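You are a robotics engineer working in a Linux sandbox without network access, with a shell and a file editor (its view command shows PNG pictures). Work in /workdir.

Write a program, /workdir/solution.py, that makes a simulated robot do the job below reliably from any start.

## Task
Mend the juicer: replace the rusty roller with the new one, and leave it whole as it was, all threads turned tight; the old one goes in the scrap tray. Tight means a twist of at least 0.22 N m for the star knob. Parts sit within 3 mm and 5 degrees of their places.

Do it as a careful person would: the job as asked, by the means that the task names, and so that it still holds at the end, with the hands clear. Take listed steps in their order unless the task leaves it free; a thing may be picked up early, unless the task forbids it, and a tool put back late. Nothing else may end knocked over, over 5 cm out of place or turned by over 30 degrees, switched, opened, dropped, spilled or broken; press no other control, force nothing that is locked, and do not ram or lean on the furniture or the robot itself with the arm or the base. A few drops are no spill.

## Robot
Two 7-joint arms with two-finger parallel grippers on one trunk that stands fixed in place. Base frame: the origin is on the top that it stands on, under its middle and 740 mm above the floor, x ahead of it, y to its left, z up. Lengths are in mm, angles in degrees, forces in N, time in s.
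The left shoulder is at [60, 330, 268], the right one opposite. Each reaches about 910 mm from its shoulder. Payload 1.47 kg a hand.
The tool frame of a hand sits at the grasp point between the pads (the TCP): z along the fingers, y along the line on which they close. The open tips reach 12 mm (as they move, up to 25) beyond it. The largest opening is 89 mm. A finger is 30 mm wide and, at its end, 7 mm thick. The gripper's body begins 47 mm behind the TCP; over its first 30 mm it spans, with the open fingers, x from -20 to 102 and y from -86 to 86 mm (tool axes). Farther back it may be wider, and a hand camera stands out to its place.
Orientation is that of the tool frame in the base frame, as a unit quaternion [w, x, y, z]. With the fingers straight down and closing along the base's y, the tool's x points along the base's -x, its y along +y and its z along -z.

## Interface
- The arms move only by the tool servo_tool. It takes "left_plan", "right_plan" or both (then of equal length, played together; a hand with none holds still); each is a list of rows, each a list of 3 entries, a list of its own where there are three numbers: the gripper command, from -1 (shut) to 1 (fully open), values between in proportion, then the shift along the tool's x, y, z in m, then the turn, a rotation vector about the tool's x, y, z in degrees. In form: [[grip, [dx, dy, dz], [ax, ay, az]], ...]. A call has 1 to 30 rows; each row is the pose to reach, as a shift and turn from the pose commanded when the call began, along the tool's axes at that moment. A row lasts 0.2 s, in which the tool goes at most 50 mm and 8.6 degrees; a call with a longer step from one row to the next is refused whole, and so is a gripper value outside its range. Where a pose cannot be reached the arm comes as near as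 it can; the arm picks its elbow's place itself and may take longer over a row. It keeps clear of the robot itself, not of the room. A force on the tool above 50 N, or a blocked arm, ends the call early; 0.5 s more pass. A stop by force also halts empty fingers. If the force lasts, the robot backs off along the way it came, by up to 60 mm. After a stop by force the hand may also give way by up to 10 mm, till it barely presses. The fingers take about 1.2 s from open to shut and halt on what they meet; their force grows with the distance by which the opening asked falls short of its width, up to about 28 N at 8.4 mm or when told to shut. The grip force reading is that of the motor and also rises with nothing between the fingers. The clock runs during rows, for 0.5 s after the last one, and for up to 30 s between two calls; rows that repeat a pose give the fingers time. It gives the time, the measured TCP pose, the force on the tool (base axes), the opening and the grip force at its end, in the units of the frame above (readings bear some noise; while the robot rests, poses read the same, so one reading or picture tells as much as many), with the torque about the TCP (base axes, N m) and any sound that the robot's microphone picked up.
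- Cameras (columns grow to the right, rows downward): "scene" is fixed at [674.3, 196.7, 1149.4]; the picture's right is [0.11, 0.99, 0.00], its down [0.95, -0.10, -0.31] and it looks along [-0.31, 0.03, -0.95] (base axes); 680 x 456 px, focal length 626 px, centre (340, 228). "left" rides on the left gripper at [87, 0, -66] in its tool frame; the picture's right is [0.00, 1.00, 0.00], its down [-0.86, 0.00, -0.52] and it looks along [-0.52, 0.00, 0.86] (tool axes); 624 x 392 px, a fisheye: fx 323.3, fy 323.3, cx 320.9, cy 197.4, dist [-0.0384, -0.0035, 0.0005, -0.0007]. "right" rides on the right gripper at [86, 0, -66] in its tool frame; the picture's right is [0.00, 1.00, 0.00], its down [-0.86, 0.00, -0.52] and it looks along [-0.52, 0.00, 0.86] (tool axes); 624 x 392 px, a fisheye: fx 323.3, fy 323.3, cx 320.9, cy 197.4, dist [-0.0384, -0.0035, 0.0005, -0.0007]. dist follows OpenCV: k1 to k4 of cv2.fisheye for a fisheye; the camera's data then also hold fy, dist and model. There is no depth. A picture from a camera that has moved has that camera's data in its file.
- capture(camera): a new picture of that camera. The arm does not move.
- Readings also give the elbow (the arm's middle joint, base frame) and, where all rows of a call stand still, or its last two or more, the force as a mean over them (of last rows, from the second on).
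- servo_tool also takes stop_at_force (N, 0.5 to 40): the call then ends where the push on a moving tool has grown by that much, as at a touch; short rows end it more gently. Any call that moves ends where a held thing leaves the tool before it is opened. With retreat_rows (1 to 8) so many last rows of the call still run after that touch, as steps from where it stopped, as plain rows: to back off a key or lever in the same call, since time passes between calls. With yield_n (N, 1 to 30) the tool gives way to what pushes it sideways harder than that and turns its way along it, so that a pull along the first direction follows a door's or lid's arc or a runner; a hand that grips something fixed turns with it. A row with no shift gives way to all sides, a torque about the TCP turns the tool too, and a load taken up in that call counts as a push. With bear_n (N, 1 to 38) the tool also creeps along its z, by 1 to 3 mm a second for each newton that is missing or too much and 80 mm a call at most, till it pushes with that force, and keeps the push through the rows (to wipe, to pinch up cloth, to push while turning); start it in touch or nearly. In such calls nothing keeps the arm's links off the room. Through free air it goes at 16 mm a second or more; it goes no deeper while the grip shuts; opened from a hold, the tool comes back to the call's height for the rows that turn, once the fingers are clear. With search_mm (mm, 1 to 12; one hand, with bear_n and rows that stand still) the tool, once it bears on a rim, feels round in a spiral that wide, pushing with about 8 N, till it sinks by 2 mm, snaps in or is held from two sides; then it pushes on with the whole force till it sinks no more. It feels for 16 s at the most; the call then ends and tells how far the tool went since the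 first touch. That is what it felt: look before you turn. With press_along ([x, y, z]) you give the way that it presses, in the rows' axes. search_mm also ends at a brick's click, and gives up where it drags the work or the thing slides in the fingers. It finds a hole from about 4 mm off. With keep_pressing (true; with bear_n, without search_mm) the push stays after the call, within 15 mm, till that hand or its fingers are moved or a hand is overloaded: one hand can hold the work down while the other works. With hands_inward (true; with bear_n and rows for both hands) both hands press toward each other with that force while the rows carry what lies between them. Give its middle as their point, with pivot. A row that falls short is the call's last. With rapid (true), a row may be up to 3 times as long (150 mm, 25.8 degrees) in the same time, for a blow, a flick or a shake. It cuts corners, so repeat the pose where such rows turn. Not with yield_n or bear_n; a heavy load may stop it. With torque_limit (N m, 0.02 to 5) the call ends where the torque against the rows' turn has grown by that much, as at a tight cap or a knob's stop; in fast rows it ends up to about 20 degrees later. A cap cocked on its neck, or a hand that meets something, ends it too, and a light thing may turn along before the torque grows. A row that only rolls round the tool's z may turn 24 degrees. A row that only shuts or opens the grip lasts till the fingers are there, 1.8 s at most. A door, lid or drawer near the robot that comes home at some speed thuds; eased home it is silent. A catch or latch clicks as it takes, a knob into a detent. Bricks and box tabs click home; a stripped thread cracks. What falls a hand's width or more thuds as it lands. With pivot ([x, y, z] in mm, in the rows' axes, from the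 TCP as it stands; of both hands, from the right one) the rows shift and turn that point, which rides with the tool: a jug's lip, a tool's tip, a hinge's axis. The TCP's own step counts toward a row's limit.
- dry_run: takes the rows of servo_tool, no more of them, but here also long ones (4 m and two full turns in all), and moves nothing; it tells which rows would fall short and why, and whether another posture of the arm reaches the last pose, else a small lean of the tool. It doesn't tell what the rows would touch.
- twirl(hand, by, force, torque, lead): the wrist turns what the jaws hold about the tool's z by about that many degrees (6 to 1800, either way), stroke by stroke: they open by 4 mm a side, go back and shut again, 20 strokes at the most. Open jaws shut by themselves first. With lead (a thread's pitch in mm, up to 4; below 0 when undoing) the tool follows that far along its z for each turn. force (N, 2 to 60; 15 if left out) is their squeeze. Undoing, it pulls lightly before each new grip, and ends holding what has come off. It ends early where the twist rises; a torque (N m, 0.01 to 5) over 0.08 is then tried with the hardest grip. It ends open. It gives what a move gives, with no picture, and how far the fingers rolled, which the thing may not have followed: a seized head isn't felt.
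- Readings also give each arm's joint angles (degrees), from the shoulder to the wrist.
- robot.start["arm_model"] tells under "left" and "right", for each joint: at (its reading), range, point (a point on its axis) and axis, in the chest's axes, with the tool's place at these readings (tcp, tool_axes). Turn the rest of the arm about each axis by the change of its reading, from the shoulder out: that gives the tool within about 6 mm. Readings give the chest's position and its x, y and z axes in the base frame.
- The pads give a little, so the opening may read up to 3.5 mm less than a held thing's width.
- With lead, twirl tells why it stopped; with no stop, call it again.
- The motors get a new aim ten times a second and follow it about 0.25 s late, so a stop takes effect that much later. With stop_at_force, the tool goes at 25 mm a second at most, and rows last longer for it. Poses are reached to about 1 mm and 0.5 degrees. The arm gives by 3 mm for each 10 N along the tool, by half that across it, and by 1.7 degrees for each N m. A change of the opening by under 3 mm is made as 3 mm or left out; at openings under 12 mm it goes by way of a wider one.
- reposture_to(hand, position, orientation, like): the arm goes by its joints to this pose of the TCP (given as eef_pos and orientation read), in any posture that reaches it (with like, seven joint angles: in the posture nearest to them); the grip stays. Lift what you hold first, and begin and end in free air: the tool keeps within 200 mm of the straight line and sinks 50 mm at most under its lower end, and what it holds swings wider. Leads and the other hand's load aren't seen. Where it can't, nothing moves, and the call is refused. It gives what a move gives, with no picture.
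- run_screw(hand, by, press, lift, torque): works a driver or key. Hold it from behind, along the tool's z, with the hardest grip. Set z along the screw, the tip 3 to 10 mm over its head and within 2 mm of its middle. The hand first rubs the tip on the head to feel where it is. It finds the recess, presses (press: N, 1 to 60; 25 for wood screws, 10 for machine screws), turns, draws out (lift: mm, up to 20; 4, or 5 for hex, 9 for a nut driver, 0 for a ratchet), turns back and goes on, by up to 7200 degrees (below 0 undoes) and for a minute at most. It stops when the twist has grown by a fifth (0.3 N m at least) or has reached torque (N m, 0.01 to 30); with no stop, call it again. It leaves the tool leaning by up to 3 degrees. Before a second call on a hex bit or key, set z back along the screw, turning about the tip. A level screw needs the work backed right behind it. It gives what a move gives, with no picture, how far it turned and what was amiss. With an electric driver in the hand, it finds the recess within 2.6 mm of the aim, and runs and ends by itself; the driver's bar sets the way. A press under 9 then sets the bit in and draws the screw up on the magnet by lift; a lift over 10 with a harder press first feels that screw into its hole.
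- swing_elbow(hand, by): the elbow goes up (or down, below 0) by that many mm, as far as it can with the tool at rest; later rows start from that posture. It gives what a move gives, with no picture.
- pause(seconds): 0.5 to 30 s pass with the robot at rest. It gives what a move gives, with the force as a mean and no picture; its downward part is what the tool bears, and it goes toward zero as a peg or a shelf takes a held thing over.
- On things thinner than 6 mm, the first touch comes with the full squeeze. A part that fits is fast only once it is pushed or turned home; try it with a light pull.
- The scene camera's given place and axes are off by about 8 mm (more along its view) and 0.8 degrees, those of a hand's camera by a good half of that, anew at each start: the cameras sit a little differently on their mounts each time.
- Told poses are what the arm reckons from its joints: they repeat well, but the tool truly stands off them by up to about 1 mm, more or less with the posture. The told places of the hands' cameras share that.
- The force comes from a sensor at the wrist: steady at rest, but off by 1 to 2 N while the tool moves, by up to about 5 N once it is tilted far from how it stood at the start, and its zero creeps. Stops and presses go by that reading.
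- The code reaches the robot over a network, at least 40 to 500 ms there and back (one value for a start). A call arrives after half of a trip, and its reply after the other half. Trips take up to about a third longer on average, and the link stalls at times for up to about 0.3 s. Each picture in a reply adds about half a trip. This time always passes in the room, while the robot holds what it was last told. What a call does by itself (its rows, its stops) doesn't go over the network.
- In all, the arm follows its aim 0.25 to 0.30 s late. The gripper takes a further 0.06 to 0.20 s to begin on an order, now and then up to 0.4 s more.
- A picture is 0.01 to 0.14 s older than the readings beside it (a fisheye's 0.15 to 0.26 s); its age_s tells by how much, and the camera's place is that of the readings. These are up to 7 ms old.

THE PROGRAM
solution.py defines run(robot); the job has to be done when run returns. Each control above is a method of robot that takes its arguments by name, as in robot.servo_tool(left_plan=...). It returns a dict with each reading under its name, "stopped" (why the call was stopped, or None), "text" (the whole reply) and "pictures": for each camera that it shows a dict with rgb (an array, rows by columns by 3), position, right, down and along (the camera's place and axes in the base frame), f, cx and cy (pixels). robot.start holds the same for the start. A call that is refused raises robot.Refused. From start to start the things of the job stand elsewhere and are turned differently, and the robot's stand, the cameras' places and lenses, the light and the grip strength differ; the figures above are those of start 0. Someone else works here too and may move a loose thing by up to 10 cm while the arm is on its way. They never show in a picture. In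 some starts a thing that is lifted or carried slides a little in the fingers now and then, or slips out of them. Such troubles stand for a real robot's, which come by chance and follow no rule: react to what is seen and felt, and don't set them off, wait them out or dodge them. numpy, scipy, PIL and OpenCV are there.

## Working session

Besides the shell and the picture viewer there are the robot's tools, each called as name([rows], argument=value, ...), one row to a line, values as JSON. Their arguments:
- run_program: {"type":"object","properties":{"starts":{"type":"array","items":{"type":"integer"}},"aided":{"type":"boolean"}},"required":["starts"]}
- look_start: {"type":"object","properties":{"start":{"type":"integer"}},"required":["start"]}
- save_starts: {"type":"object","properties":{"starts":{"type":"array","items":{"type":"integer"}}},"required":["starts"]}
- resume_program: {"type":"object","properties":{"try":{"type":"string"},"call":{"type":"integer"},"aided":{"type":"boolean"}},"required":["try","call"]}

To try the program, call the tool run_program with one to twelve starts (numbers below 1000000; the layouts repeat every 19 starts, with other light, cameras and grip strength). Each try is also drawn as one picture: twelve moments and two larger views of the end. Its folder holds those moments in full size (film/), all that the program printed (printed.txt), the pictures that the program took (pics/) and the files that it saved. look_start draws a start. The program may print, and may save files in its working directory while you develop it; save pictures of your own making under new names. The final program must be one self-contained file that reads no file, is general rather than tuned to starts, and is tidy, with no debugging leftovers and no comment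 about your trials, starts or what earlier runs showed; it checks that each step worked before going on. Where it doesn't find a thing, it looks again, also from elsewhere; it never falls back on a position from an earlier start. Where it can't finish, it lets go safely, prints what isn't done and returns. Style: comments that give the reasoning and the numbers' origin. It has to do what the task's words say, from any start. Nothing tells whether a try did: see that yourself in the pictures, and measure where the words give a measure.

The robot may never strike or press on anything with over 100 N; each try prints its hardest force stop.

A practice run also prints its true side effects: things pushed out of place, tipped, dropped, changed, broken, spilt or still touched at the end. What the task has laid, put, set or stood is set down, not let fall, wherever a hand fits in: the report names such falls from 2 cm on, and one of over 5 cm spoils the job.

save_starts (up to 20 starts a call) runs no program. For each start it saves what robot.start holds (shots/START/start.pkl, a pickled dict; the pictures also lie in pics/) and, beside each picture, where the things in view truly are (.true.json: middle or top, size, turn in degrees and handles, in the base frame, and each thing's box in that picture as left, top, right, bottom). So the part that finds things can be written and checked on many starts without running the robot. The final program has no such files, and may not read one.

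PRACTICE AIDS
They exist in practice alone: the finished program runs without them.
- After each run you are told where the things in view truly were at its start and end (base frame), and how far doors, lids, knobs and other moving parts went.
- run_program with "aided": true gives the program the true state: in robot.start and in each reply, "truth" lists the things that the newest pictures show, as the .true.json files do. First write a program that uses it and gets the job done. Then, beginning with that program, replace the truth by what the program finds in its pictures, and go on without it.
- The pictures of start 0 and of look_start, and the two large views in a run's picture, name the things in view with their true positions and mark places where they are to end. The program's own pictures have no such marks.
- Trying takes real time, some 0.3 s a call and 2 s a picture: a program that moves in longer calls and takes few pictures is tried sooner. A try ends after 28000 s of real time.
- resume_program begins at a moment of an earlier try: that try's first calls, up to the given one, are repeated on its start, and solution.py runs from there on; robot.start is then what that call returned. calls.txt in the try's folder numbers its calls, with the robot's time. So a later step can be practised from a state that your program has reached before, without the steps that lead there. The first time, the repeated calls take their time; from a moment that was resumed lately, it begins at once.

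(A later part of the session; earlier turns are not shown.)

```bash
cd /workdir; cat src/t_job.py
```

```text
# ---------------------------------------------------------------------------
# Handling: taking a part, and leaving it somewhere
# ---------------------------------------------------------------------------

class Handling(Bench):

    def reach_for(self, part, suits=None):
        """Brings the open hand round a part; False if no grasp will do."""
        arm = self.arm
        for attempt in range(6):
            if part.pose is None:
                self.seek(part)
            arm.jaws = part.opening
            grasp = arm.go_above(part.grasps(arm), part.rise, self.solids(), part.opening, suits)
            if grasp is None:
                return False
            # If it was found again twice, the close views that miss it are just poor ones.
            if self.descend(part, grasp, attempt > 1):
                return True
            arm.feel(raised(arm.at, grasp[2] + part.rise - arm.at[2]), 15.0)
        raise Trouble(f"the hand could not get round the {part.name}")

    def descend(self, part, grasp, trusting):
        """Comes down in two steps and looks before each, since someone may move the part meanwhile."""
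        planned = part.pose
        for height in (part.rise / 2, 0):
            if not self.locate(part, [self.look()]) and not trusting:
                part.lose(planned.p)
                return False
            shift, swivel = part.pose.p - planned.p, part.swivel(planned)
            if np.linalg.norm(shift) > 6 or abs(swivel) > 8:
                return False
            if self.arm.feel(raised(grasp, height) + (*shift, swivel, 0), 5.0):
                part.lose(planned.p)
                return False
        return True

    def pick_up(self, part):
        """Grips and lifts; the pads give by up to 3.5 mm, and they bring a loose thing to their middle."""
        arm, opening, seated = self.arm, part.opening, part.in_place
        if seated and part.grip is None:
            part.home = part.pose
        arm.grip(0.0)
        if not part.width - 4.5 < arm.opening < part.width + 2:
            arm.grip(opening)
            part.lose(part.pose.p)
            raise Trouble(f"the fingers did not shut on the {part.name}")
        self.hold(part)
        # A roller leaves the juicer above its neighbours' pins.
        self.lift(135 if seated and isinstance(part, Roller) else 40)

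    def take(self, part):
        if self.held is not part:
            if not self.reach_for(part):
                raise Trouble(f"the {part.name} is out of reach")
            self.pick_up(part)

    def hold(self, part):
        grip = part.taken(self.arm.pose.inverse() * part.pose)
        self.held, part.pose, self.arm.load_width = part, None, self.arm.opening
        self.set_grip(grip.shifted((0, -grip((0, HANDLE_Y * (part is self.plate), part.middle))[1], 0)))
        dbg("grip", part.name, part.grip.p, part.grip.R[:, 2])
        dbg_held(self)  # DEV

    def set_grip(self, grip):
        self.held.grip, self.arm.load = grip, placed(self.held.model, grip)

    def check_grip(self):
        """Measures how the thing sits in the fingers now.

        Its weight may have pulled it down between the pads. One view can hardly tell that from a
        slide sideways or a turn, so these are believed only where they fit clearly better.
        """
        arm, part = self.arm, self.held
        self.robot.tag = "held"  # DEV
        view = self.look()
        self.robot.tag = ""  # DEV
        view.fingers = placed(finger_solids(arm.opening), arm.pose)
        pose, frame = arm.pose * part.grip, upright(arm.pose((0, 0, 12)), heading_of(arm.pose))
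        model, scenery = placed(part.looks(), frame.inverse() * pose), self.solids(seen=True)
        sunk, turned = (fit([view], model, frame, slack, scenery, (16, 12, 8, 5, 3, 2))
                        for slack in ((0, 0, 8, 0, 0, 0), (3, 0.5, 8, 0.5, 5, 1)))
        moved, share = turned if turned[1] > sunk[1] + 0.2 else sunk
        dbg("in hand", part.name, frame.local(sunk[0].p), round(sunk[1], 2), "|", frame.local(turned[0].p), turn_vector(frame.R.T @ turned[0].R), round(turned[1], 2))
        if share > part.sure:
            self.set_grip(arm.pose.inverse() * moved * frame.inverse() * pose)
        dbg_held(self)  # DEV

    def let_go(self, pose):
        """Opens by 6 mm a side and rises clear; the part should then have this pose."""
        arm, part = self.arm, self.held
        part.pose, self.held, arm.load = pose, None, []
        arm.grip(part.width + 13)
        self.lift(part.rise)

    def lift(self, by):
        """Straight up; 18 N is over three times the heaviest part's weight."""
        if self.arm.feel(raised(self.arm.at, by), 18.0):
            raise Trouble("something caught on the way up")

    @staticmethod
    def resting(part, grip, place, heading, lean=0):
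        """The stance in which a held part stands with its foot at this place, or lies on it."""
        tilt = wrap(lean - slant(grip))
        pose = hand_pose((0, 0, 0), heading, tilt) * grip
        under = (*pose((0, 0, part.middle))[:2], lowest(placed(part.model, pose))) if lean else pose((0, 0, part.foot))
        return stance(place - under, heading, tilt)

    def plate_heading(self, yaw):
        """The heading that gives the held plate this yaw."""
        plate = self.plate
        return yaw - (pose_of(self.resting(plate, plate.grip, np.zeros(3), 0.0)) * plate.grip).yaw

    def free_spots(self, part):
        """Frames on the bench with room for the part, near the juicer but not crowded, the best first."""
        arm = self.arm
        things = [solid for solid in self.solids(part) if solid.paint != "wood"] + arm.column()
        if part is not self.plate and self.plate.in_place:
            # The plate is the hardest to find room for, so its spot is kept free.
            things += [solid for spot in itertools.islice(self.free_spots(self.plate), 1) for solid in placed(PLATE, spot)]
        # The hand will need room round the new roller and the block.
        things += [post(*other.pose.p[:2], 75, (0, 100), "unsure") for other in (self.new, self.block)
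                   if other.pose is not None and other is not part]
        grid = self.juicer([(x, y, 0) for x in range(-440, 441, 20) for y in range(-240, 361, 20)])
        reach = np.linalg.norm((grid - arm.foot)[:, :2], axis=1)
        best_reach = 370 if isinstance(part, Roller) else np.clip(reach, 260, 480)
        cost = np.linalg.norm((grid - self.juicer.p)[:, :2], axis=1) + 3 * np.abs(reach - best_reach)
        discs, spots = np.array(part.footprint, float), []
        for yaw in (0, 45, -45, 90, -90) if part is self.plate else (0,):
            centres = grid[:, None] + upright((0, 0, 0), self.juicer.yaw + yaw)(discs * (1, 1, 0))
            room = np.min([clearance(things, centres + z * UP, discs[:, 2]) for z in (10, 60, 110, 250)], (0, 2))
            room = np.minimum(room, (self.juicer.local(centres)[..., 1] - discs[:, 2]).min(1) - BENCH[1][0] - 30)
            spots += [(cost[i] + 4 * max(70 - room[i], 0) + abs(yaw), i, yaw)
                      for i in np.flatnonzero((room > 15) & (reach > 215) & (reach < 600))]
        ring = np.array([(0.0, 0.0, 0.0)] + [0.7 * level(angle) for angle in range(0, 360, 60)])
        outline, offered = np.vstack([(x, y, 0) + radius * ring for x, y, radius in discs]), []
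        for _, i, yaw in sorted(spots):
            if all(np.linalg.norm(grid[i] - place) > 45 or yaw != other for place, other in offered):
                offered.append((grid[i], yaw))
                spot = upright(grid[i], self.juicer.yaw + yaw)
                if self.bare(spot(outline), self.views).mean() > 0.8:
                    yield spot

    def parking_stances(self):
        """Ways to leave the held part on the bench: upright if the hand can tilt so far, else lying."""
        arm, part = self.arm, self.held
        spots = list(itertools.islice(self.free_spots(part), 25))
        for lean, spot in itertools.product(part.leans, spots):
            if part is self.plate:
                headings = [self.plate_heading(spot.yaw)]
            elif lean or abs(slant(part.grip)) > 25:
                # Across the arm's reach, a tilted hand can come from either side.
                headings = [arm.outward(spot.p) + by for by in (90, -90, 45, -45, 0)]
            else:
                headings = arm.headings(spot.p, 45)
            for heading in headings:
                goal = self.resting(part, part.grip, spot.p, heading, lean)
                # A knob that is held by the pads' corners has to drop its last few mm.
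                drop = max(0.0, 3 - arm.gaps([goal], placed(ROOM[:1], self.juicer), part.width, [])[0])
                if drop < 9:
                    yield raised(goal, drop)

    def park(self):
        """Sets the held part down on a free piece of the bench."""
        arm, part = self.arm, self.held
        goal = arm.go_above(self.parking_stances(), 45, self.solids(), part.width + 13)
        if goal is None:
            raise Trouble(f"there is no room to put the {part.name} down")
        # It may have sunk in the fingers by a centimetre or more.
        height = arm.touch_down(goal, 4.0, 20.0)
        dbg("parked", part.name, height, goal[3:])
        if not -8 < height < 20:
            raise Trouble(f"the {part.name} did not come to rest on the bench")
        pose = pose_of(arm.at) * part.grip
        pose = pose.shifted(-lowest(placed(part.model, pose)) * UP)
        self.let_go(upright(pose.p * (1, 1, 0), pose.yaw) if pose.R[2, 2] > 0.98 else pose)
        if not (self.locate(part, [self.look()]) if part.standing else self.inspect(part)):
            part.lose(pose.p)

    def insert(self, seat, headings, rise, lead):
        """Lowers the held part till its foot is at the seat; False if the hand can't get there.

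        It enters its hole over the last lead mm. On the rim it would stop by that much too high.
        """
        arm, part = self.arm, self.held
        goals = [self.resting(part, part.grip, seat, heading) for heading in headings]
        goal = arm.go_above(goals, rise, self.solids(), part.width + 13)
        if goal is None:
            return False
        for height in (rise, lead + 8):
            if height < rise and arm.feel(raised(goal, height), 5.0):
                raise Trouble(f"the {part.name} met something above its place")
            self.check_grip()
            goal = self.resting(part, part.grip, seat, self.plate_heading(part.home.yaw) if part is self.plate else goal[3])
        arm.feel(raised(goal, lead + 3), 5.0)
        height = arm.touch_down(goal, 7.0, lead + 3)
        dbg("depth", height, arm.pose.p - goal[:3])
        if height > part.play:
            arm.call(arm.rows([arm.aim] * 3), arm.aim, bear_n=12, search_mm=5)
            height = arm.touch_down(raised(arm.at, goal[2] - arm.at[2]), 7.0, lead)
            dbg("searched", height, arm.pose.p - goal[:3])
        if abs(height) > part.play:
            raise Trouble(f"the {part.name} did not go into its place")
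        return True

    def stand_in_block(self):
        """Leaves the held roller upright in the block's hole, if the hand can."""
        part = self.held
        if self.block.pose is None or not self.insert(self.hole, self.arm.headings(self.hole), 50, PIN):
            return False
        self.let_go(upright(self.hole - part.foot * UP))
        return True

    @property
    def hole(self):
        return self.block.pose((0, 0, BLOCK_TOP - PIN))

    def put_down(self):
        if not (isinstance(self.held, Roller) and self.stand_in_block()):
            self.park()

    def recover(self, trouble):
        """Gets the hand back into free air, and notes a part that has fallen."""
        arm, part = self.arm, self.held
        if isinstance(trouble, Lost) and part:
            part.lose(arm.pose.p)
            self.held, arm.load = None, []
            arm.grip(part.width + 13)
        elif not part and arm.jaws < arm.opening - 3:
            arm.grip(arm.opening + 12)
        obstacles = self.solids()
        for by in (135, 80, 40):
            path = blend([arm.at, raised(arm.at, min(by, max(20, 270 - arm.at[2])))], 20.0, 8.0)
            if arm.trace(arm.joints, path, obstacles)[0] is not None and arm.gaps(path[-1:], obstacles, load=[])[0] > 0:
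                arm.feel(path[-1], 25.0)
                break
        arm.unwind(obstacles)


def slant(grip):
    """By how much a held part hangs toward the camera's side of the fingers."""
    x, _, z = -grip.R[:, 2]
    return math.degrees(math.atan2(x, z))


# ---------------------------------------------------------------------------
# The job. Each step starts from what is known, so it can be tried again.
# ---------------------------------------------------------------------------

class Job(Handling):
    laid = False  # whether the rusty roller was set down in the tray

    def wind_back(self, knob, way):
        """Turns the open hand on a knob to the start of a stroke; gives the stroke's angle."""
        arm = self.arm
        low, high = arm.roll_range(self.solids(knob), knob.opening)
        first, last = (low, high)[::way]
        if first:
            arm.roll(first, 0.0)
        arm.move(stance((*knob.home.p[:2], knob.pose.p[2] + KNOB_GRIP), arm.at[3]))
        return last - first

    def unscrew(self, knob):
        """Turns the knob anticlockwise till a pull of 4 mm brings it along.

        While the thread holds, that pull takes 5 N or more.
        """
        arm, turned = self.arm, 0
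        if knob.grip is None:
            knob.home = upright((*knob.pose.p[:2], knob.home.p[2]))
        while turned < 2 * 360 * THREAD:
            angle = self.wind_back(knob, 1)
            if angle < 30:
                break
            free, arm.jaws = arm.force[2], 0.0
            arm.roll(angle, angle / 360, pull=4.0)
            turned += angle
            knob.pose = knob.home.shifted(min(THREAD, knob.pose.p[2] - knob.home.p[2] + angle / 360) * UP)
            dbg("stroke", angle, turned, "pull", arm.force[2] - free)
            if abs(arm.opening - knob.width) > 4:
                knob.lose(knob.home.p)
                break
            if arm.force[2] - free > -2 and knob.pose.p[2] > knob.home.p[2] + THREAD / 3:
                knob.pose = upright((*knob.home.p[:2], arm.pose.p[2] - KNOB_GRIP))
                self.hold(knob)
                self.lift(25)
                return
            arm.grip(knob.opening - 4)
        raise Trouble("a star knob does not come off")

    def stand_up(self, knob):
        """A fallen knob needs a quarter turn or two, and first a move if it lies badly."""
        for _ in range(5):
            if self.held is knob:
                self.park()
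            if knob.pose is None:
                self.seek(knob)
            if knob.in_place or knob.standing and knob.pose.p[2] < 3:
                return
            self.take(knob)
        raise Trouble("a star knob could not be stood up")

    def take_off(self, knob):
        for _ in range(3):
            self.stand_up(knob)
            if not knob.in_place:
                return
            if not self.reach_for(knob):
                raise Trouble("a star knob is out of reach")
            if knob.in_place:
                self.unscrew(knob)
        raise Trouble("a star knob is still on its stud")

    def put_on(self, knob):
        """Sets the knob on its stud, where the thread begins."""
        if self.held is not knob:
            self.stand_up(knob)
        if not knob.in_place:
            self.take(knob)
            start = knob.home.shifted(THREAD * UP)
            if not self.insert(start.p, self.arm.headings(start.p), 30, STUD_TOP - KNOB_SEAT - THREAD):
                raise Trouble("a star knob can't be brought to its stud")
            self.let_go(start)

    def screw_on(self, knob):
        """Runs the knob down till it is snug, and has the robot tighten it.

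        The twist is 0.05 N m on the free thread and then rises by 0.017 for each degree.
        The last strokes are slower, as the stop comes 0.3 s late.
        """
        arm = self.arm
        self.put_on(knob)
        if not (self.reach_for(knob) and knob.in_place):
            raise Trouble("a star knob did not stay on its stud")
        for _ in range(int(2 * 360 * THREAD / 90)):
            angle, gap = self.wind_back(knob, -1), knob.pose.p[2] - knob.home.p[2]
            arm.grip(0.0)
            if abs(arm.opening - knob.width) > 4:
                knob.lose(knob.home.p)
                break
            # The hand leads the thread by 0.7 mm, a push of about 3 N that makes it catch.
            snug = arm.roll(angle, angle / 360 - 0.7, 23 if gap > 2 else 11, torque_limit=0.12)
            knob.pose = knob.home.shifted(max(0.0, gap + angle / 360) * UP)
            dbg("on", angle, gap, snug, arm.force, arm.torque)
            arm.grip(knob.opening - 4)
            if snug and self.tighten(knob):
                self.lift(knob.rise)
                knob.pose = knob.home
                if self.locate(knob, [self.look()]) and knob.in_place:
                    return
                knob.lose(knob.home.p)
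                break
        raise Trouble("a star knob did not get tight")

    def tighten(self, knob):
        """0.4 N m leaves a good margin over the 0.22 asked, and is about half of what the pads can pass on."""
        arm = self.arm
        low, high = arm.roll_range(self.solids(knob), knob.opening)
        arm.roll(min(high, (low + high) / 2 + 30), 0.0)
        stopped = arm.order("twirl", hand=arm.hand, by=60, force=28, torque=0.4, lead=1.0)
        dbg("twirl", stopped, low, high, heading_of(arm.aim), heading_of(arm.pose))
        arm.aim = arm.pose
        arm.grip(knob.opening)
        return "torque asked" in (stopped or "")

    def lift_plate(self):
        self.take(self.plate)
        self.park()

    def refit_plate(self):
        plate = self.plate
        self.take(plate)
        if not self.insert(plate.home.p, [self.plate_heading(plate.home.yaw)], 45, STUD_TOP - PLATE_SEAT + 1):
            raise Trouble("the cheek plate can't be brought to its place")
        self.let_go(plate.home)
        self.confirm(plate)

    def confirm(self, part):
        """Sees that a part has stayed in its place in the juicer."""
        if not (self.locate(part, [self.look()]) and part.in_place or self.inspect(part) and part.in_place):
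            part.lose(part.home.p)
            raise Trouble(f"the {part.name} is not in its place")

    def find_tray(self):
        tray = self.tray
        views = [] if tray.pose is None else self.look_down_on(tray.pose.p, (230, 280, 330), (-40, 40, 0), 2)
        if not (views and self.locate(tray, views)):
            tray.lose(self.juicer.p if tray.pose is None else tray.pose.p)
            self.seek(tray)
        return views

    def swings(self):
        """Paths that set the held roller's lower pin on the tray's floor and swing round it till it lies.

        The roller pivots between the pads, so the hand keeps its tilt.
        """
        part, tray = self.held, self.tray.pose
        hangs, pad = slant(part.grip), np.array([0.0, 0.0, 14.0])
        length = (pad - part.grip((0, 0, part.foot))) @ part.grip.R[:, 2]
        for skew, side, way in itertools.product((0, 15, -15, 30, -30), (0, 180), (1, -1)):
            along = level(tray.yaw + side + skew)
            heading = bearing(way * along)
            for tilt in (way * 90 - hangs, way * 30, way * 18, way * 42):
                first = way * (hangs + tilt)
                if -40 < tilt < 58 and 15 <= first <= 90.1:
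                    path = []
                    for lean in np.radians(np.linspace(first, 90, int(90.1 - first) // 3 + 1)):
                        cos, sin = math.cos(lean), math.sin(lean)
                        # It rests on the pin's rounded end, and at last on the body's rim.
                        height = max(length * cos + 4 * sin, (length - PIN) * cos + 22 * sin)
                        point = tray((0, 0, 4)) + (60 - length * sin) * along + height * UP
                        path.append(stance(hand_pose(point, heading, tilt)(-pad), heading, tilt))
                    yield path

    def lay_in_tray(self):
        arm, part, tray, self.laid = self.arm, self.held, self.tray, False
        for _ in range(3):
            obstacles, planned = self.solids(), tray.pose
            for path in self.swings():
                if (arm.spans(path) and arm.gaps(path + [raised(path[-1], by) for by in (25, 50, 80)], obstacles, 57, []).min() > 2
                        and arm.travel(raised(path[0], 50), obstacles, path[::5] + [path[-1], raised(path[-1], 80)])):
                    break
            else:
                raise Trouble("the scrap tray is out of reach")
            if not self.locate(tray, [self.look()]):
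                self.find_tray()
            if np.linalg.norm(tray.pose.p - planned.p) < 8 and abs(wrap(2 * (tray.pose.yaw - planned.yaw))) < 16:
                break
        else:
            raise Trouble("the scrap tray does not stay in one place")
        sunk = arm.touch_down(path[0], 4.0, 20.0)
        dbg("tray touch", sunk, path[0][3:], len(path))
        if not -8 < sunk < 25:
            raise Trouble("the tray's floor was not felt")
        # A roller that has sunk in the fingers swings on a longer arm.
        first = math.radians(slant(part.grip) + path[0][4])
        leans = np.linspace(first, math.copysign(math.pi / 2, first), len(path))
        longer = sunk / max(math.cos(first), 0.5)
        along = level(path[0][3])
        path = [five + (*longer * (math.cos(lean) * UP - (math.sin(lean) - math.sin(first)) * along), 0, 0)
                for five, lean in zip(path, leans)]
        arm.play(path[1:], stop_at_force=20)
        dbg("swung", arm.force, arm.pose.p - path[-1][:3])
        if len(path) > 1 and arm.pose.p[2] > path[-1][2] + 12:
            raise Trouble("the rusty roller did not lie down in the tray")
        self.laid = True
        self.let_go(pointing(tray.pose((0, 0, 26)), along))

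    def scrap(self):
        """A roller that has fallen into the tray is taken up again and laid there, if it can be."""
        part = self.old
        self.find_tray()
        if self.held is not part and not (self.laid and self.tray.holds(part)):
            if self.reach_for(part):
                self.pick_up(part)
            elif not self.tray.holds(part):
                raise Trouble("the rusty roller is out of reach")
        if self.held is part:
            self.lay_in_tray()
        self.check_tray()

    def check_tray(self):
        part, views = self.old, self.find_tray()
        if not (views and self.locate(part, views)):
            part.lose(self.tray.pose.p)
            self.seek(part)
        if not self.tray.holds(part):
            raise Trouble("the rusty roller is not in the scrap tray")

    def fit_new_roller(self):
        """Straight into the juicer if it can be held nearly upright, else by way of the block."""
        arm, part = self.arm, self.new
        part.home = self.old.home
        bush, sides = part.home((0, 0, part.foot)), part.ring_headings(arm)

        def leads_to(seat, headings, rise, steepest):
            def suits(grasp, joints):
                grip = part.taken(pose_of(grasp).inverse() * part.pose)
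                goals = [self.resting(part, grip, seat, heading) for heading in headings]
                return abs(slant(grip)) < steepest and any(arm.approaches(
                    goals, rise, self.solids(part), part.width + 13, placed(part.model, grip),
                    start=raised(grasp, 40), joints=joints))
            return suits

        for _ in range(5):
            if self.held is not part:
                if not self.reach_for(part, leads_to(bush, sides, 135, 26)):
                    if self.block.pose is None:
                        self.seek(self.block)
                    if not (self.reach_for(part, leads_to(self.hole, arm.headings(self.hole, 30), 50, 59))
                            or self.reach_for(part)):
                        raise Trouble("the new roller is out of reach")
                self.pick_up(part)
            if abs(slant(part.grip)) < 30 and self.insert(bush, sides, 135, PIN):
                self.let_go(part.home)
                return self.confirm(part)
            self.put_down()
        raise Trouble("the new roller can't be brought to its place")

    def insist(self, step):
        """Tries a step up to six times. A grip that has failed twice is given up for a new one."""
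        failures = []
        while True:
            try:
                if failures:
                    self.recover(failures[-1])
                if len(failures) in (2, 4) and self.held:
                    self.put_down()
                return step()
            except Trouble as trouble:
                dbg("TROUBLE", trouble, [f.name for f in _tb.extract_tb(trouble.__traceback__)][1:])
                failures.append(trouble)
                if len(failures) == 6:
                    raise

    def leave_rusty_roller(self):
        """Someone may have been at the tray meanwhile."""
        try:
            self.check_tray()
        except Trouble:
            self.scrap()

    def steps(self):
        first, second = self.knobs
        return [("finding the juicer and its parts", self.survey),
                ("taking off the first star knob", lambda: self.take_off(first)),
                ("taking off the second star knob", lambda: self.take_off(second)),
                ("lifting off the cheek plate", self.lift_plate),
                ("putting the rusty roller in the scrap tray", self.scrap),
                ("fitting the new roller", self.fit_new_roller),
                ("putting the cheek plate back", self.refit_plate),
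                ("tightening the first star knob", lambda: self.screw_on(first)),
                ("tightening the second star knob", lambda: self.screw_on(second)),
                ("seeing that the rusty roller is still in the tray", self.leave_rusty_roller)]

    def give_up(self, trouble):
        """Leaves nothing in the hand; where no proper place is to be had, it is set down on what is below."""
        for leave in (self.put_down, self.set_down_here):
            try:
                self.recover(trouble)
                if self.held:
                    leave()
            except Trouble as further:
                trouble = further

    def set_down_here(self):
        self.arm.feel(raised(self.arm.at, -self.arm.at[2]), 5.0)
        self.let_go(None)


def run(robot):
    robot = Recorder(robot)  # DEV
    job = Job(robot)
    steps = job.steps()
    for index, (_, step) in enumerate(steps):
        dbg("STEP", _)
        try:
            job.insist(step)
        except Trouble as trouble:
            job.give_up(trouble)
            print(f"Stopped, because {trouble}. Not done: {'; '.join(name for name, _ in steps[index:])}.")
            dbg("GAVE UP", trouble)
            return
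    print("The juicer is mended, and the rusty roller is in the scrap tray.")
    dbg("DONE")
```

```bash
cd /workdir; cat src/k_kin.py src/m_arm.py
```

```text
# ---------------------------------------------------------------------------
# The arm
# ---------------------------------------------------------------------------

class Linkage:
    """One arm's joints, from robot.start["arm_model"], in the base frame."""

    def __init__(self, model, chest):
        self.zero = np.array(model["at"], float)
        self.range = np.array(model["range"], float)
        self.points = chest(model["point"])
        self.axes = [unit(chest.R @ axis) for axis in np.array(model["axis"], float)]
        self.tool = chest * Frame(model["tcp"], np.array(model["tool_axes"], float).T)
        self.shoulder = self.points[0]

    def forward(self, joints):
        """The tool's pose, and each joint's point and axis."""
        R, p = np.eye(3), np.zeros(3)
        points, axes = np.empty((7, 3)), np.empty((7, 3))
        for i, angle in enumerate(joints - self.zero):
            points[i], axes[i] = R @ self.points[i] + p, R @ self.axes[i]
            R = R @ turn(self.axes[i], angle)
            p = points[i] - R @ self.points[i]
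        return Frame(p, R) * self.tool, points, axes

    def follow(self, joints, pose):
        """The joints after a short step to the pose, or None if it is out of reach.

        The arm's own controller takes the least joint motion, and so does this.
        """
        # Joints keep 3 degrees off their stops, or as far as they were.
        low, high = np.minimum(self.range[:, 0] + 3, joints), np.maximum(self.range[:, 1] - 3, joints)
        for _ in range(7):
            tool, points, axes = self.forward(joints)
            spin = pose.R @ tool.R.T
            spin = np.array([spin[2, 1] - spin[1, 2], spin[0, 2] - spin[2, 0], spin[1, 0] - spin[0, 1]])
            error = np.concatenate([(pose.p - tool.p) / 300.0, spin / 2])
            if np.linalg.norm(error) < 0.002:
                return joints if ((joints >= low) & (joints <= high)).all() else None
            jacobian = np.vstack([np.cross(axes, tool.p - points).T / 300.0, axes.T])
            step = jacobian.T @ np.linalg.solve(jacobian @ jacobian.T + 1e-4 * np.eye(6), error)
            joints = joints + np.degrees(step)
        return None

    def swing(self, joints):
        """A measure, in degrees, of how far the elbow has swung aside from the top of its circle."""
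        wrist = self.forward(joints)[1][4] - self.shoulder
        return wrap(joints[0] - np.sign(self.axes[0][2]) * bearing(wrist)) - joints[2]

    def swung(self, joints, goal):
        """Postures, the tool at rest, that swing the elbow to the goal or as near as it gets.

        Left alone, the elbow drifts aside as the hand moves about, and the joints wind up to their stops.
        """
        postures, tool, miss = [joints], self.forward(joints)[0], goal - self.swing(joints)
        while abs(miss) > 25:
            joints = self.follow(joints + np.sign(miss) * np.array([18, 0, -18, 0, 0, 0, 0]), tool)
            if joints is None or abs(goal - self.swing(joints)) > abs(miss) - 4:
                break
            postures.append(joints)
            miss = goal - self.swing(joints)
        return postures

    def stretch(self, pose):
        """How far the wrist is from the shoulder. It lies 247 mm behind the TCP and 76 mm to the near side."""
        x, y, z = pose.local(self.shoulder)
        return math.hypot(math.hypot(x, y) - 76, z + 247)


ROOM_TO_GRIP = 2.5  # things are seen to within 1 mm, and the hand stands up to 1 mm off


def hand_balls(opening):
    """Balls (x, y, z, radius) that cover the hand, in the tool's frame."""
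    pad = opening / 2
    # The tips swing on an arc: 12 mm beyond the TCP when open, 24 mm from half open on.
    tip = np.interp(opening, (40, 70, 89), (24, 19, 12))
    balls = [(86, 0, -86, 27), (52, 0, -100, 18), (-42, 0, -97, 23), (-42, 0, -120, 23)]
    balls += [(0, 0, -79, 32)] + [(0, 0, z, 46) for z in (-165, -205, -250)]
    for side in (-1, 1):
        balls += [(x, side * (pad + 4), tip - 4, 4) for x in (-11, 0, 11)]
        balls += [(x, side * (pad + 6), tip - back, 6) for x in (-9, 0, 9) for back in (13, 25, 37)]
        balls += [(0, side * (pad + 15), tip - 56, 16), (0, side * (pad + 22), -62, 19)]
        balls += [(0, side * 22, z, 32) for z in (-79, -115)]
    return np.array(balls, float)


def finger_solids(opening):
    """What the fingers hide from the hand's camera, with 2 mm to spare."""
    pad, tip = opening / 2, np.interp(opening, (40, 70, 89), (24, 19, 12))
    solids = [box((-25, 25), (-60, 60), (-90, -44), "hand")]
    for side in (-1, 1):
        solids += [box((-17, 17), side * np.array([pad - 1.5, pad + 15]), (tip - 50, tip + 2), "hand"),
                   box((-20, 20), side * np.array([pad - 1.5, pad + 42]), (-70, tip - 36), "hand")]
    return solids


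def covering_balls(solids):
    """Balls along each cylinder, or all over each box."""
    balls = []
    for solid in solids:
        radius = solid.half[0] if solid.is_round else solid.half.min()
        spans = [np.linspace(-1, 1, int(h / max(radius, 9)) + 1) * max(h - radius / 2, 0)
                 if h > radius or solid.is_round and i == 2 else [0.0] for i, h in enumerate(solid.half)]
        balls += [(*solid.frame(p), radius) for p in itertools.product(*spans)]
    return np.array(balls, float).reshape(-1, 4)


def stance(point, heading, tilt=0.0):
    """A pose of the hand as five numbers, which paths can blend."""
    return np.array([*point, heading, tilt], float)


def pinch(point, heading, tilt, depth, floor=0.0):
    """The stance that has a point between the pads, depth mm beyond the TCP.

    Where the pads' lower corner would come within 4 mm of the floor, the point moves toward that corner.
    """
    spot, corner = hand_pose((0, 0, 0), heading, tilt)([(0, 0, depth), (-15 * np.sign(tilt), 0, 24)])
    below = spot[2] - corner[2]
    spot += (corner - spot) * np.clip((floor + 4 + below - point[2]) / below, 0, 0.85)
    return stance(point - spot, heading, tilt)


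def raised(five, by):
    return five + (0, 0, by, 0, 0)


def pose_of(five):
    return hand_pose(five[:3], five[3], five[4])


def blend(corners, step, turn_step):
    """Stances along straight lines through the corners, without the first."""
    out = []
    for a, b in zip(corners, corners[1:]):
        count = max(np.linalg.norm(b[:3] - a[:3]) / step, np.linalg.norm(b[3:] - a[3:]) / turn_step)
        count = math.ceil(count - 1e-3)
        out += [a + (b - a) * (i + 1) / count for i in range(count)]
    return out


class Arm:
    """One arm: its readings, its plain moves and the planning of free paths."""

    def __init__(self, robot, hand):
        start = robot.start
        chest = Frame(start["chest position"], np.array(start["chest axes"], float).T)
        self.robot, self.hand = robot, hand
        self.linkage = Linkage(start["arm_model"][hand], chest)
        self.foot = self.linkage.shoulder * (1, 1, 0)
        self.read(start)
        self.aim, self.jaws = self.pose, self.opening
        self.load, self.load_width = [], 0.0
        self.dice = np.random.default_rng(0)

    def order(self, control, **arguments):
        try:
            reply = getattr(self.robot, control)(**arguments)
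        except self.robot.Refused as refusal:
            raise Trouble(f"the robot refused an order ({refusal})") from refusal
        self.read(reply)
        return reply["stopped"]

    def read(self, reply):
        def reading(name):
            return np.array(reply[f"{self.hand}_{name}"], float)

        w, x, y, z = reading("orientation")
        self.pose = Frame(reading("eef_pos"), Rotation.from_quat([x, y, z, w]).as_matrix())
        self.joints, self.torque = reading("joint angles"), reading("wrist_torque")
        self.force = reading("mean force" if f"{self.hand}_mean force" in reply else "ft_force")
        self.opening, self.squeeze = float(reading("opening")), float(reading("grasp_force"))

    @property
    def at(self):
        return stance(self.aim.p, heading_of(self.aim), tilt_of(self.aim))

    def near(self, five):
        """The hand's stance, its heading within half a turn of the given one's."""
        at = self.at
        at[3] = five[3] + wrap(at[3] - five[3])
        return at

    def rows(self, poses):
        grip = float(np.clip(self.jaws / 44.5 - 1, -1, 1))
        return [[grip, (self.aim.local(pose.p) / 1000).tolist(),
                 turn_vector(self.aim.R.T @ pose.R).tolist()] for pose in poses]

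    def call(self, rows, end, **options):
        """Plays rows that end at this pose; gives the reason if they were cut short."""
        stopped = self.order("servo_tool", **{f"{self.hand}_plan": rows}, **options)
        # The measured pose lags the commanded one by a little friction, so the
        # command is kept as long as it is known.
        astray = np.linalg.norm(self.pose.p - end.p) > 6 or np.linalg.norm(turn_vector(self.pose.R.T @ end.R)) > 3
        self.aim = self.pose if stopped or astray or "bear_n" in options else end
        # A thing may also go between two calls; then only the opening tells.
        if "left the tool" in (stopped or "") or self.load and self.opening < self.load_width - 4:
            raise Lost("the thing slipped out of the fingers")
        return stopped or ("fell short" if astray else None)

    def play(self, stances, **options):
        poses = [pose_of(five) for five in stances]
        # 20 rows of 8 degrees keep a call's turn under the half turn at which it would wrap.
        for first in range(0, len(poses), 20):
            part = poses[first:first + 20]
            stopped = self.call(self.rows(part), part[-1], **options)
            if stopped:
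                return stopped
        return None

    def move(self, *corners, step=40.0):
        """Through free air; the last 6 mm are slow, so that the arm is at rest for a picture."""
        corners = [self.near(corners[0]), *corners]
        stances = blend(corners, step, 8.0)
        if not stances:
            return
        before = ([corners[0]] + stances)[-2]
        stances[-1:] = [before + (stances[-1] - before) * part for part in (0.75, 1.0, 1.0)]
        stopped = self.play(stances)
        if stopped:
            raise Trouble(f"a move through free air ended early ({stopped})")
        # Nothing pushes the hand here, so the reading tells where the command has got to.
        miss = self.aim.inverse() * self.pose
        self.aim = self.aim.nudged(np.concatenate([miss.p, turn_vector(miss.R)]) / 2)

    def feel(self, goal, force, slowly=0.0):
        """A straight move that ends at a touch; tells whether it did.

        The stop comes 0.3 s late, so the last mm are made at half the speed.
        """
        start = self.near(goal)
        length = np.linalg.norm((goal - start)[:3])
        between = goal + (start - goal) * min(1.0, slowly / max(length, 0.01))
        stances = blend([start, between], 5.0, 3.0) + blend([between, goal], 2.5, 3.0)
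        return bool(self.play(stances + [goal, goal], stop_at_force=force))

    def touch_down(self, goal, force, slowly):
        """Sinks to the goal and up to 8 mm further; gives how far above it the touch came."""
        touched = self.feel(raised(goal, -8), force, slowly + 8)
        return self.pose.p[2] - goal[2] if touched else -math.inf

    def roll(self, angle, rise, pace=23.0, pull=0.0, **options):
        """Turns the upright hand anticlockwise as it rises, then pulls up by some mm."""
        count = math.ceil(abs(angle) / pace)
        steps = [(rise * (i + 1) / count, angle * (i + 1) / count) for i in range(count)]
        steps += [(rise + pull, angle)] * 3
        grip = self.rows([self.aim])[0][0]
        rows = [[grip, [0.0, 0.0, -up / 1000], [0.0, 0.0, -by]] for up, by in [(0.0, 0.0)] + steps]
        return self.call(rows, self.aim * upright((0, 0, -rise - pull), -angle), **options)

    def grip(self, opening):
        self.jaws = opening
        self.call(self.rows([self.aim]), self.aim)

    def body(self, joints):
        """Balls round the upper arm and the forearm, whose housings stand out sideways."""
        points = self.linkage.forward(joints)[1]
        upper = [(*points[1] + (points[3] - points[1]) * part, 85) for part in (0.0, 0.35, 0.7, 1.0)]
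        fore = [(*points[3] + (points[4] - points[3]) * part, 72) for part in (0.25, 0.5, 0.75, 1.0)]
        return np.array(upper + fore)

    def column(self):
        """The arm's own foot and shoulder."""
        x, y, _ = self.foot
        return [post(x, y, 64, (0, 10), "white"), post(x, y, 50, (0, 200), "white"),
                post(x, y, 60, (170, 330), "white")]

    def solids(self):
        """The whole arm, as an obstacle for the other one."""
        points = self.linkage.forward(self.joints)[1]
        hand = [post(0, 0, max(60, self.opening), (-310, 25), "white"),
                box((0, 112), (-25, 25), (-115, -60), "black")]
        links = [rod(points[1], points[3], 90, "white"), rod(points[3], points[4], 80, "white")]
        return self.column() + links + placed(hand, self.pose)

    def gaps(self, stances, obstacles, opening=None, load=None):
        """The least gap of hand and load at each stance."""
        balls = np.vstack([hand_balls(self.opening if opening is None else opening),
                           covering_balls(self.load if load is None else load)])
        points = np.array([pose_of(five)(balls[:, :3]) for five in stances])
        return clearance(obstacles + self.column(), points, balls[:, 3]).min(1)

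    def trace(self, joints, stances, obstacles, swing=0.0, airy=-1):
        """The joints at the end of a path, or None if the arm can't follow it freely; and its halts.

        Before and after its first airy stances it halts to swing the elbow, and between them if need be.
        """
        linkage, postures, halts = self.linkage, [joints], []
        for index, five in enumerate(stances):
            if index <= airy and (index in (0, airy) or index > halts[-1] + 2 and abs(linkage.swing(joints) - swing) > 65):
                postures += linkage.swung(joints, swing)[1:]
                halts.append(index)
            joints = linkage.follow(postures[-1], pose_of(five))
            # With its third joint beyond 90 degrees, the shoulder is about to turn over.
            if joints is None or abs(joints[2]) > 90 > abs(postures[0][2]):
                return None, halts
            postures.append(joints)
        bodies = np.array([self.body(posture) for posture in postures])
        gaps = clearance(obstacles, bodies[:, 1:, :3], bodies[:, 1:, 3]).min(1)
        return (joints if gaps.min() >= min(gaps[0] - 1, 10) else None), halts

    def detours(self, start, goal):
        """Paths up, across and down, straight or bowed round the shoulder, the shortest first.

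        After them come the same paths with their corners shaken, to get out from under something.
        """
        paths = []
        a, b = start[:3] * (1, 1, 0) - self.foot, goal[:3] * (1, 1, 0) - self.foot
        swing = wrap(bearing(b) - bearing(a))
        top = max(start[2], goal[2])
        # The wrist's stop lies where the camera faces the shoulder; the turn must not pass there.
        spin = wrap(goal[3] - bearing(b)) - wrap(start[3] - bearing(a)) + swing
        heights = [top] + [z for z in (130, 175, 215, 255, 295, 345, 400) if z > top + 10]
        for height, bow in itertools.product(heights, (0, 260, 340)):
            up, over, end = start.copy(), goal.copy(), goal.copy()
            up[2] = over[2] = height
            over[3] = end[3] = start[3] + spin
            corners = [start, up, over, end]
            if bow:
                for index, part in enumerate((0.25, 0.75)):
                    via = up + (over - up) * index
                    via[:2] = (self.foot + bow * level(bearing(a) + swing * part))[:2]
                    corners.insert(2 + index, via)
            paths.append(corners)
        paths.sort(key=lambda corners: len(blend(corners, 20.0, 4.0)))
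        yield from paths
        for corners in paths * 2:
            yield [start, *(five + self.dice.normal(0, (55, 55, 25, 0, 0)) for five in corners[1:-1]), corners[-1]]

    def route(self, goal, obstacles, then=(), start=None, joints=None, opening=None, load=None):
        """A free way to the goal, or None: its legs, the elbow's swing and the joints after it.

        The arm must also be able to follow the stances that come then.
        """
        start = self.at if start is None else start
        ends = self.gaps([start, goal], obstacles, opening, load)
        if ends[1] < 0 or not self.spans([goal, *then]):
            return None

        def is_free(corners):
            stances = np.array([start] + blend(corners, 12.0, 6.0))
            # 18 mm of room on the way; near its ends the path is as tight as they are.
            near = [min(gap, 18) - 1 + 0.15 * np.linalg.norm((stances - five)[:, :2], axis=1)
                    for gap, five in zip(ends, (start, corners[-1]))]
            return self.spans(stances[4::2]) and (
                self.gaps(stances, obstacles, opening, load) >= np.minimum(17, np.minimum(*near))).all()

        for corners in itertools.islice(filter(is_free, self.detours(start, goal)), 0, 7, 2):
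            path = blend(corners, 40.0, 8.0)
            rest = [corners[-1]] + blend([five + corners[-1] - goal for five in (goal, *then)], 40.0, 12.0)
            for swing in (0, 60, -60):
                after, halts = self.trace(self.joints if joints is None else joints, path + rest, obstacles,
                                          swing, len(path))
                if after is not None:
                    return [path[a:b] for a, b in zip(halts, halts[1:])], swing, after
        return None

    def approaches(self, goals, rise, obstacles, opening, load=None, **state):
        """Those goals that the hand can come straight down on from rise mm, each with the joints there."""
        for goal in goals:
            above = raised(goal, rise)
            if (self.spans([goal]) and self.gaps([goal], obstacles, opening, [])[0] >= ROOM_TO_GRIP
                    and self.gaps(blend([goal, above], 8.0, 8.0), obstacles, opening, []).min() >= ROOM_TO_GRIP):
                found = self.route(above, obstacles, [goal], opening=opening, load=load, **state)
                if found:
                    yield goal, found[2]

    def spans(self, stances):
        """A quick test of reach: the elbow's range lets the wrist be 134 to 649 mm from the shoulder."""
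        return all(152 < self.linkage.stretch(pose_of(five)) < 640 for five in stances)

    def go_above(self, goals, rise, obstacles, opening, suits=None):
        """Goes rise mm above the first goal that will do, and gives that goal, or None."""
        for goal, joints in self.approaches(goals, rise, obstacles, opening):
            if (suits is None or suits(goal, joints)) and self.travel(raised(goal, rise), obstacles, [goal]):
                return goal
        return None

    def outward(self, point):
        return bearing(point[:2] - self.foot[:2])

    def headings(self, point, step=15):
        """Headings for the hand over a point, from the wrist's mid-range out."""
        return [self.outward(point) + by for by in sorted(range(-135, 136, step), key=abs)]

    def roll_range(self, obstacles, opening):
        """How far the hand can turn on the spot, clockwise and anticlockwise."""
        at, limits = self.at, []
        for way in (-15, 15):
            joints, angle = self.joints, 0
            while way * (wrap(at[3] - self.outward(at)) + angle + way) <= 15 * 140:
                step = [at + (0, 0, 0, angle + way, 0)]
                joints = self.trace(joints, step, obstacles)[0]
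                if joints is None or self.gaps(step, obstacles, opening, [])[0] < 3:
                    break
                angle += way
            limits.append(angle)
        return limits

    def swing_elbow(self, swing):
        """As far as the robot will, by postures so close together that the hand stays within 3 mm."""
        x, y, z, w = Rotation.from_matrix(self.aim.R).as_quat().tolist()
        for posture in self.linkage.swung(self.joints, swing)[1:]:
            try:
                self.order("reposture_to", hand=self.hand, position=self.aim.p.tolist(), orientation=[w, x, y, z],
                           like=posture.tolist())
            except Trouble:
                return

    def allowed(self, stances):
        """Asks the robot, which knows its own shape best, about every other one of the first 20 rows."""
        rows = self.rows([pose_of(five) for five in stances[:20:2]])
        return "fall short" not in self.robot.dry_run(**{f"{self.hand}_plan": rows})["text"]

    def travel(self, goal, obstacles, then=()):
        """Goes to the goal if there is a free path; gently with a load."""
        found = self.route(goal, obstacles, then)
        if found is None:
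            return False
        legs, swing, _ = found
        for leg in legs:
            self.swing_elbow(swing)
            if not self.allowed(leg):
                return False
            self.move(*leg, step=20.0 if self.load else 45.0)
        self.swing_elbow(swing)
        return True

    def unwind(self, obstacles):
        """A shoulder that has turned over comes back as the arm reaches far out with its elbow aside."""
        for by in (0, 20, -20, 40, -40, 60, -60):
            heading = self.outward(self.at) + by
            if abs(self.joints[2]) > 90:
                self.travel(stance(self.foot + 560 * level(heading) + 300 * UP, heading), obstacles)
```

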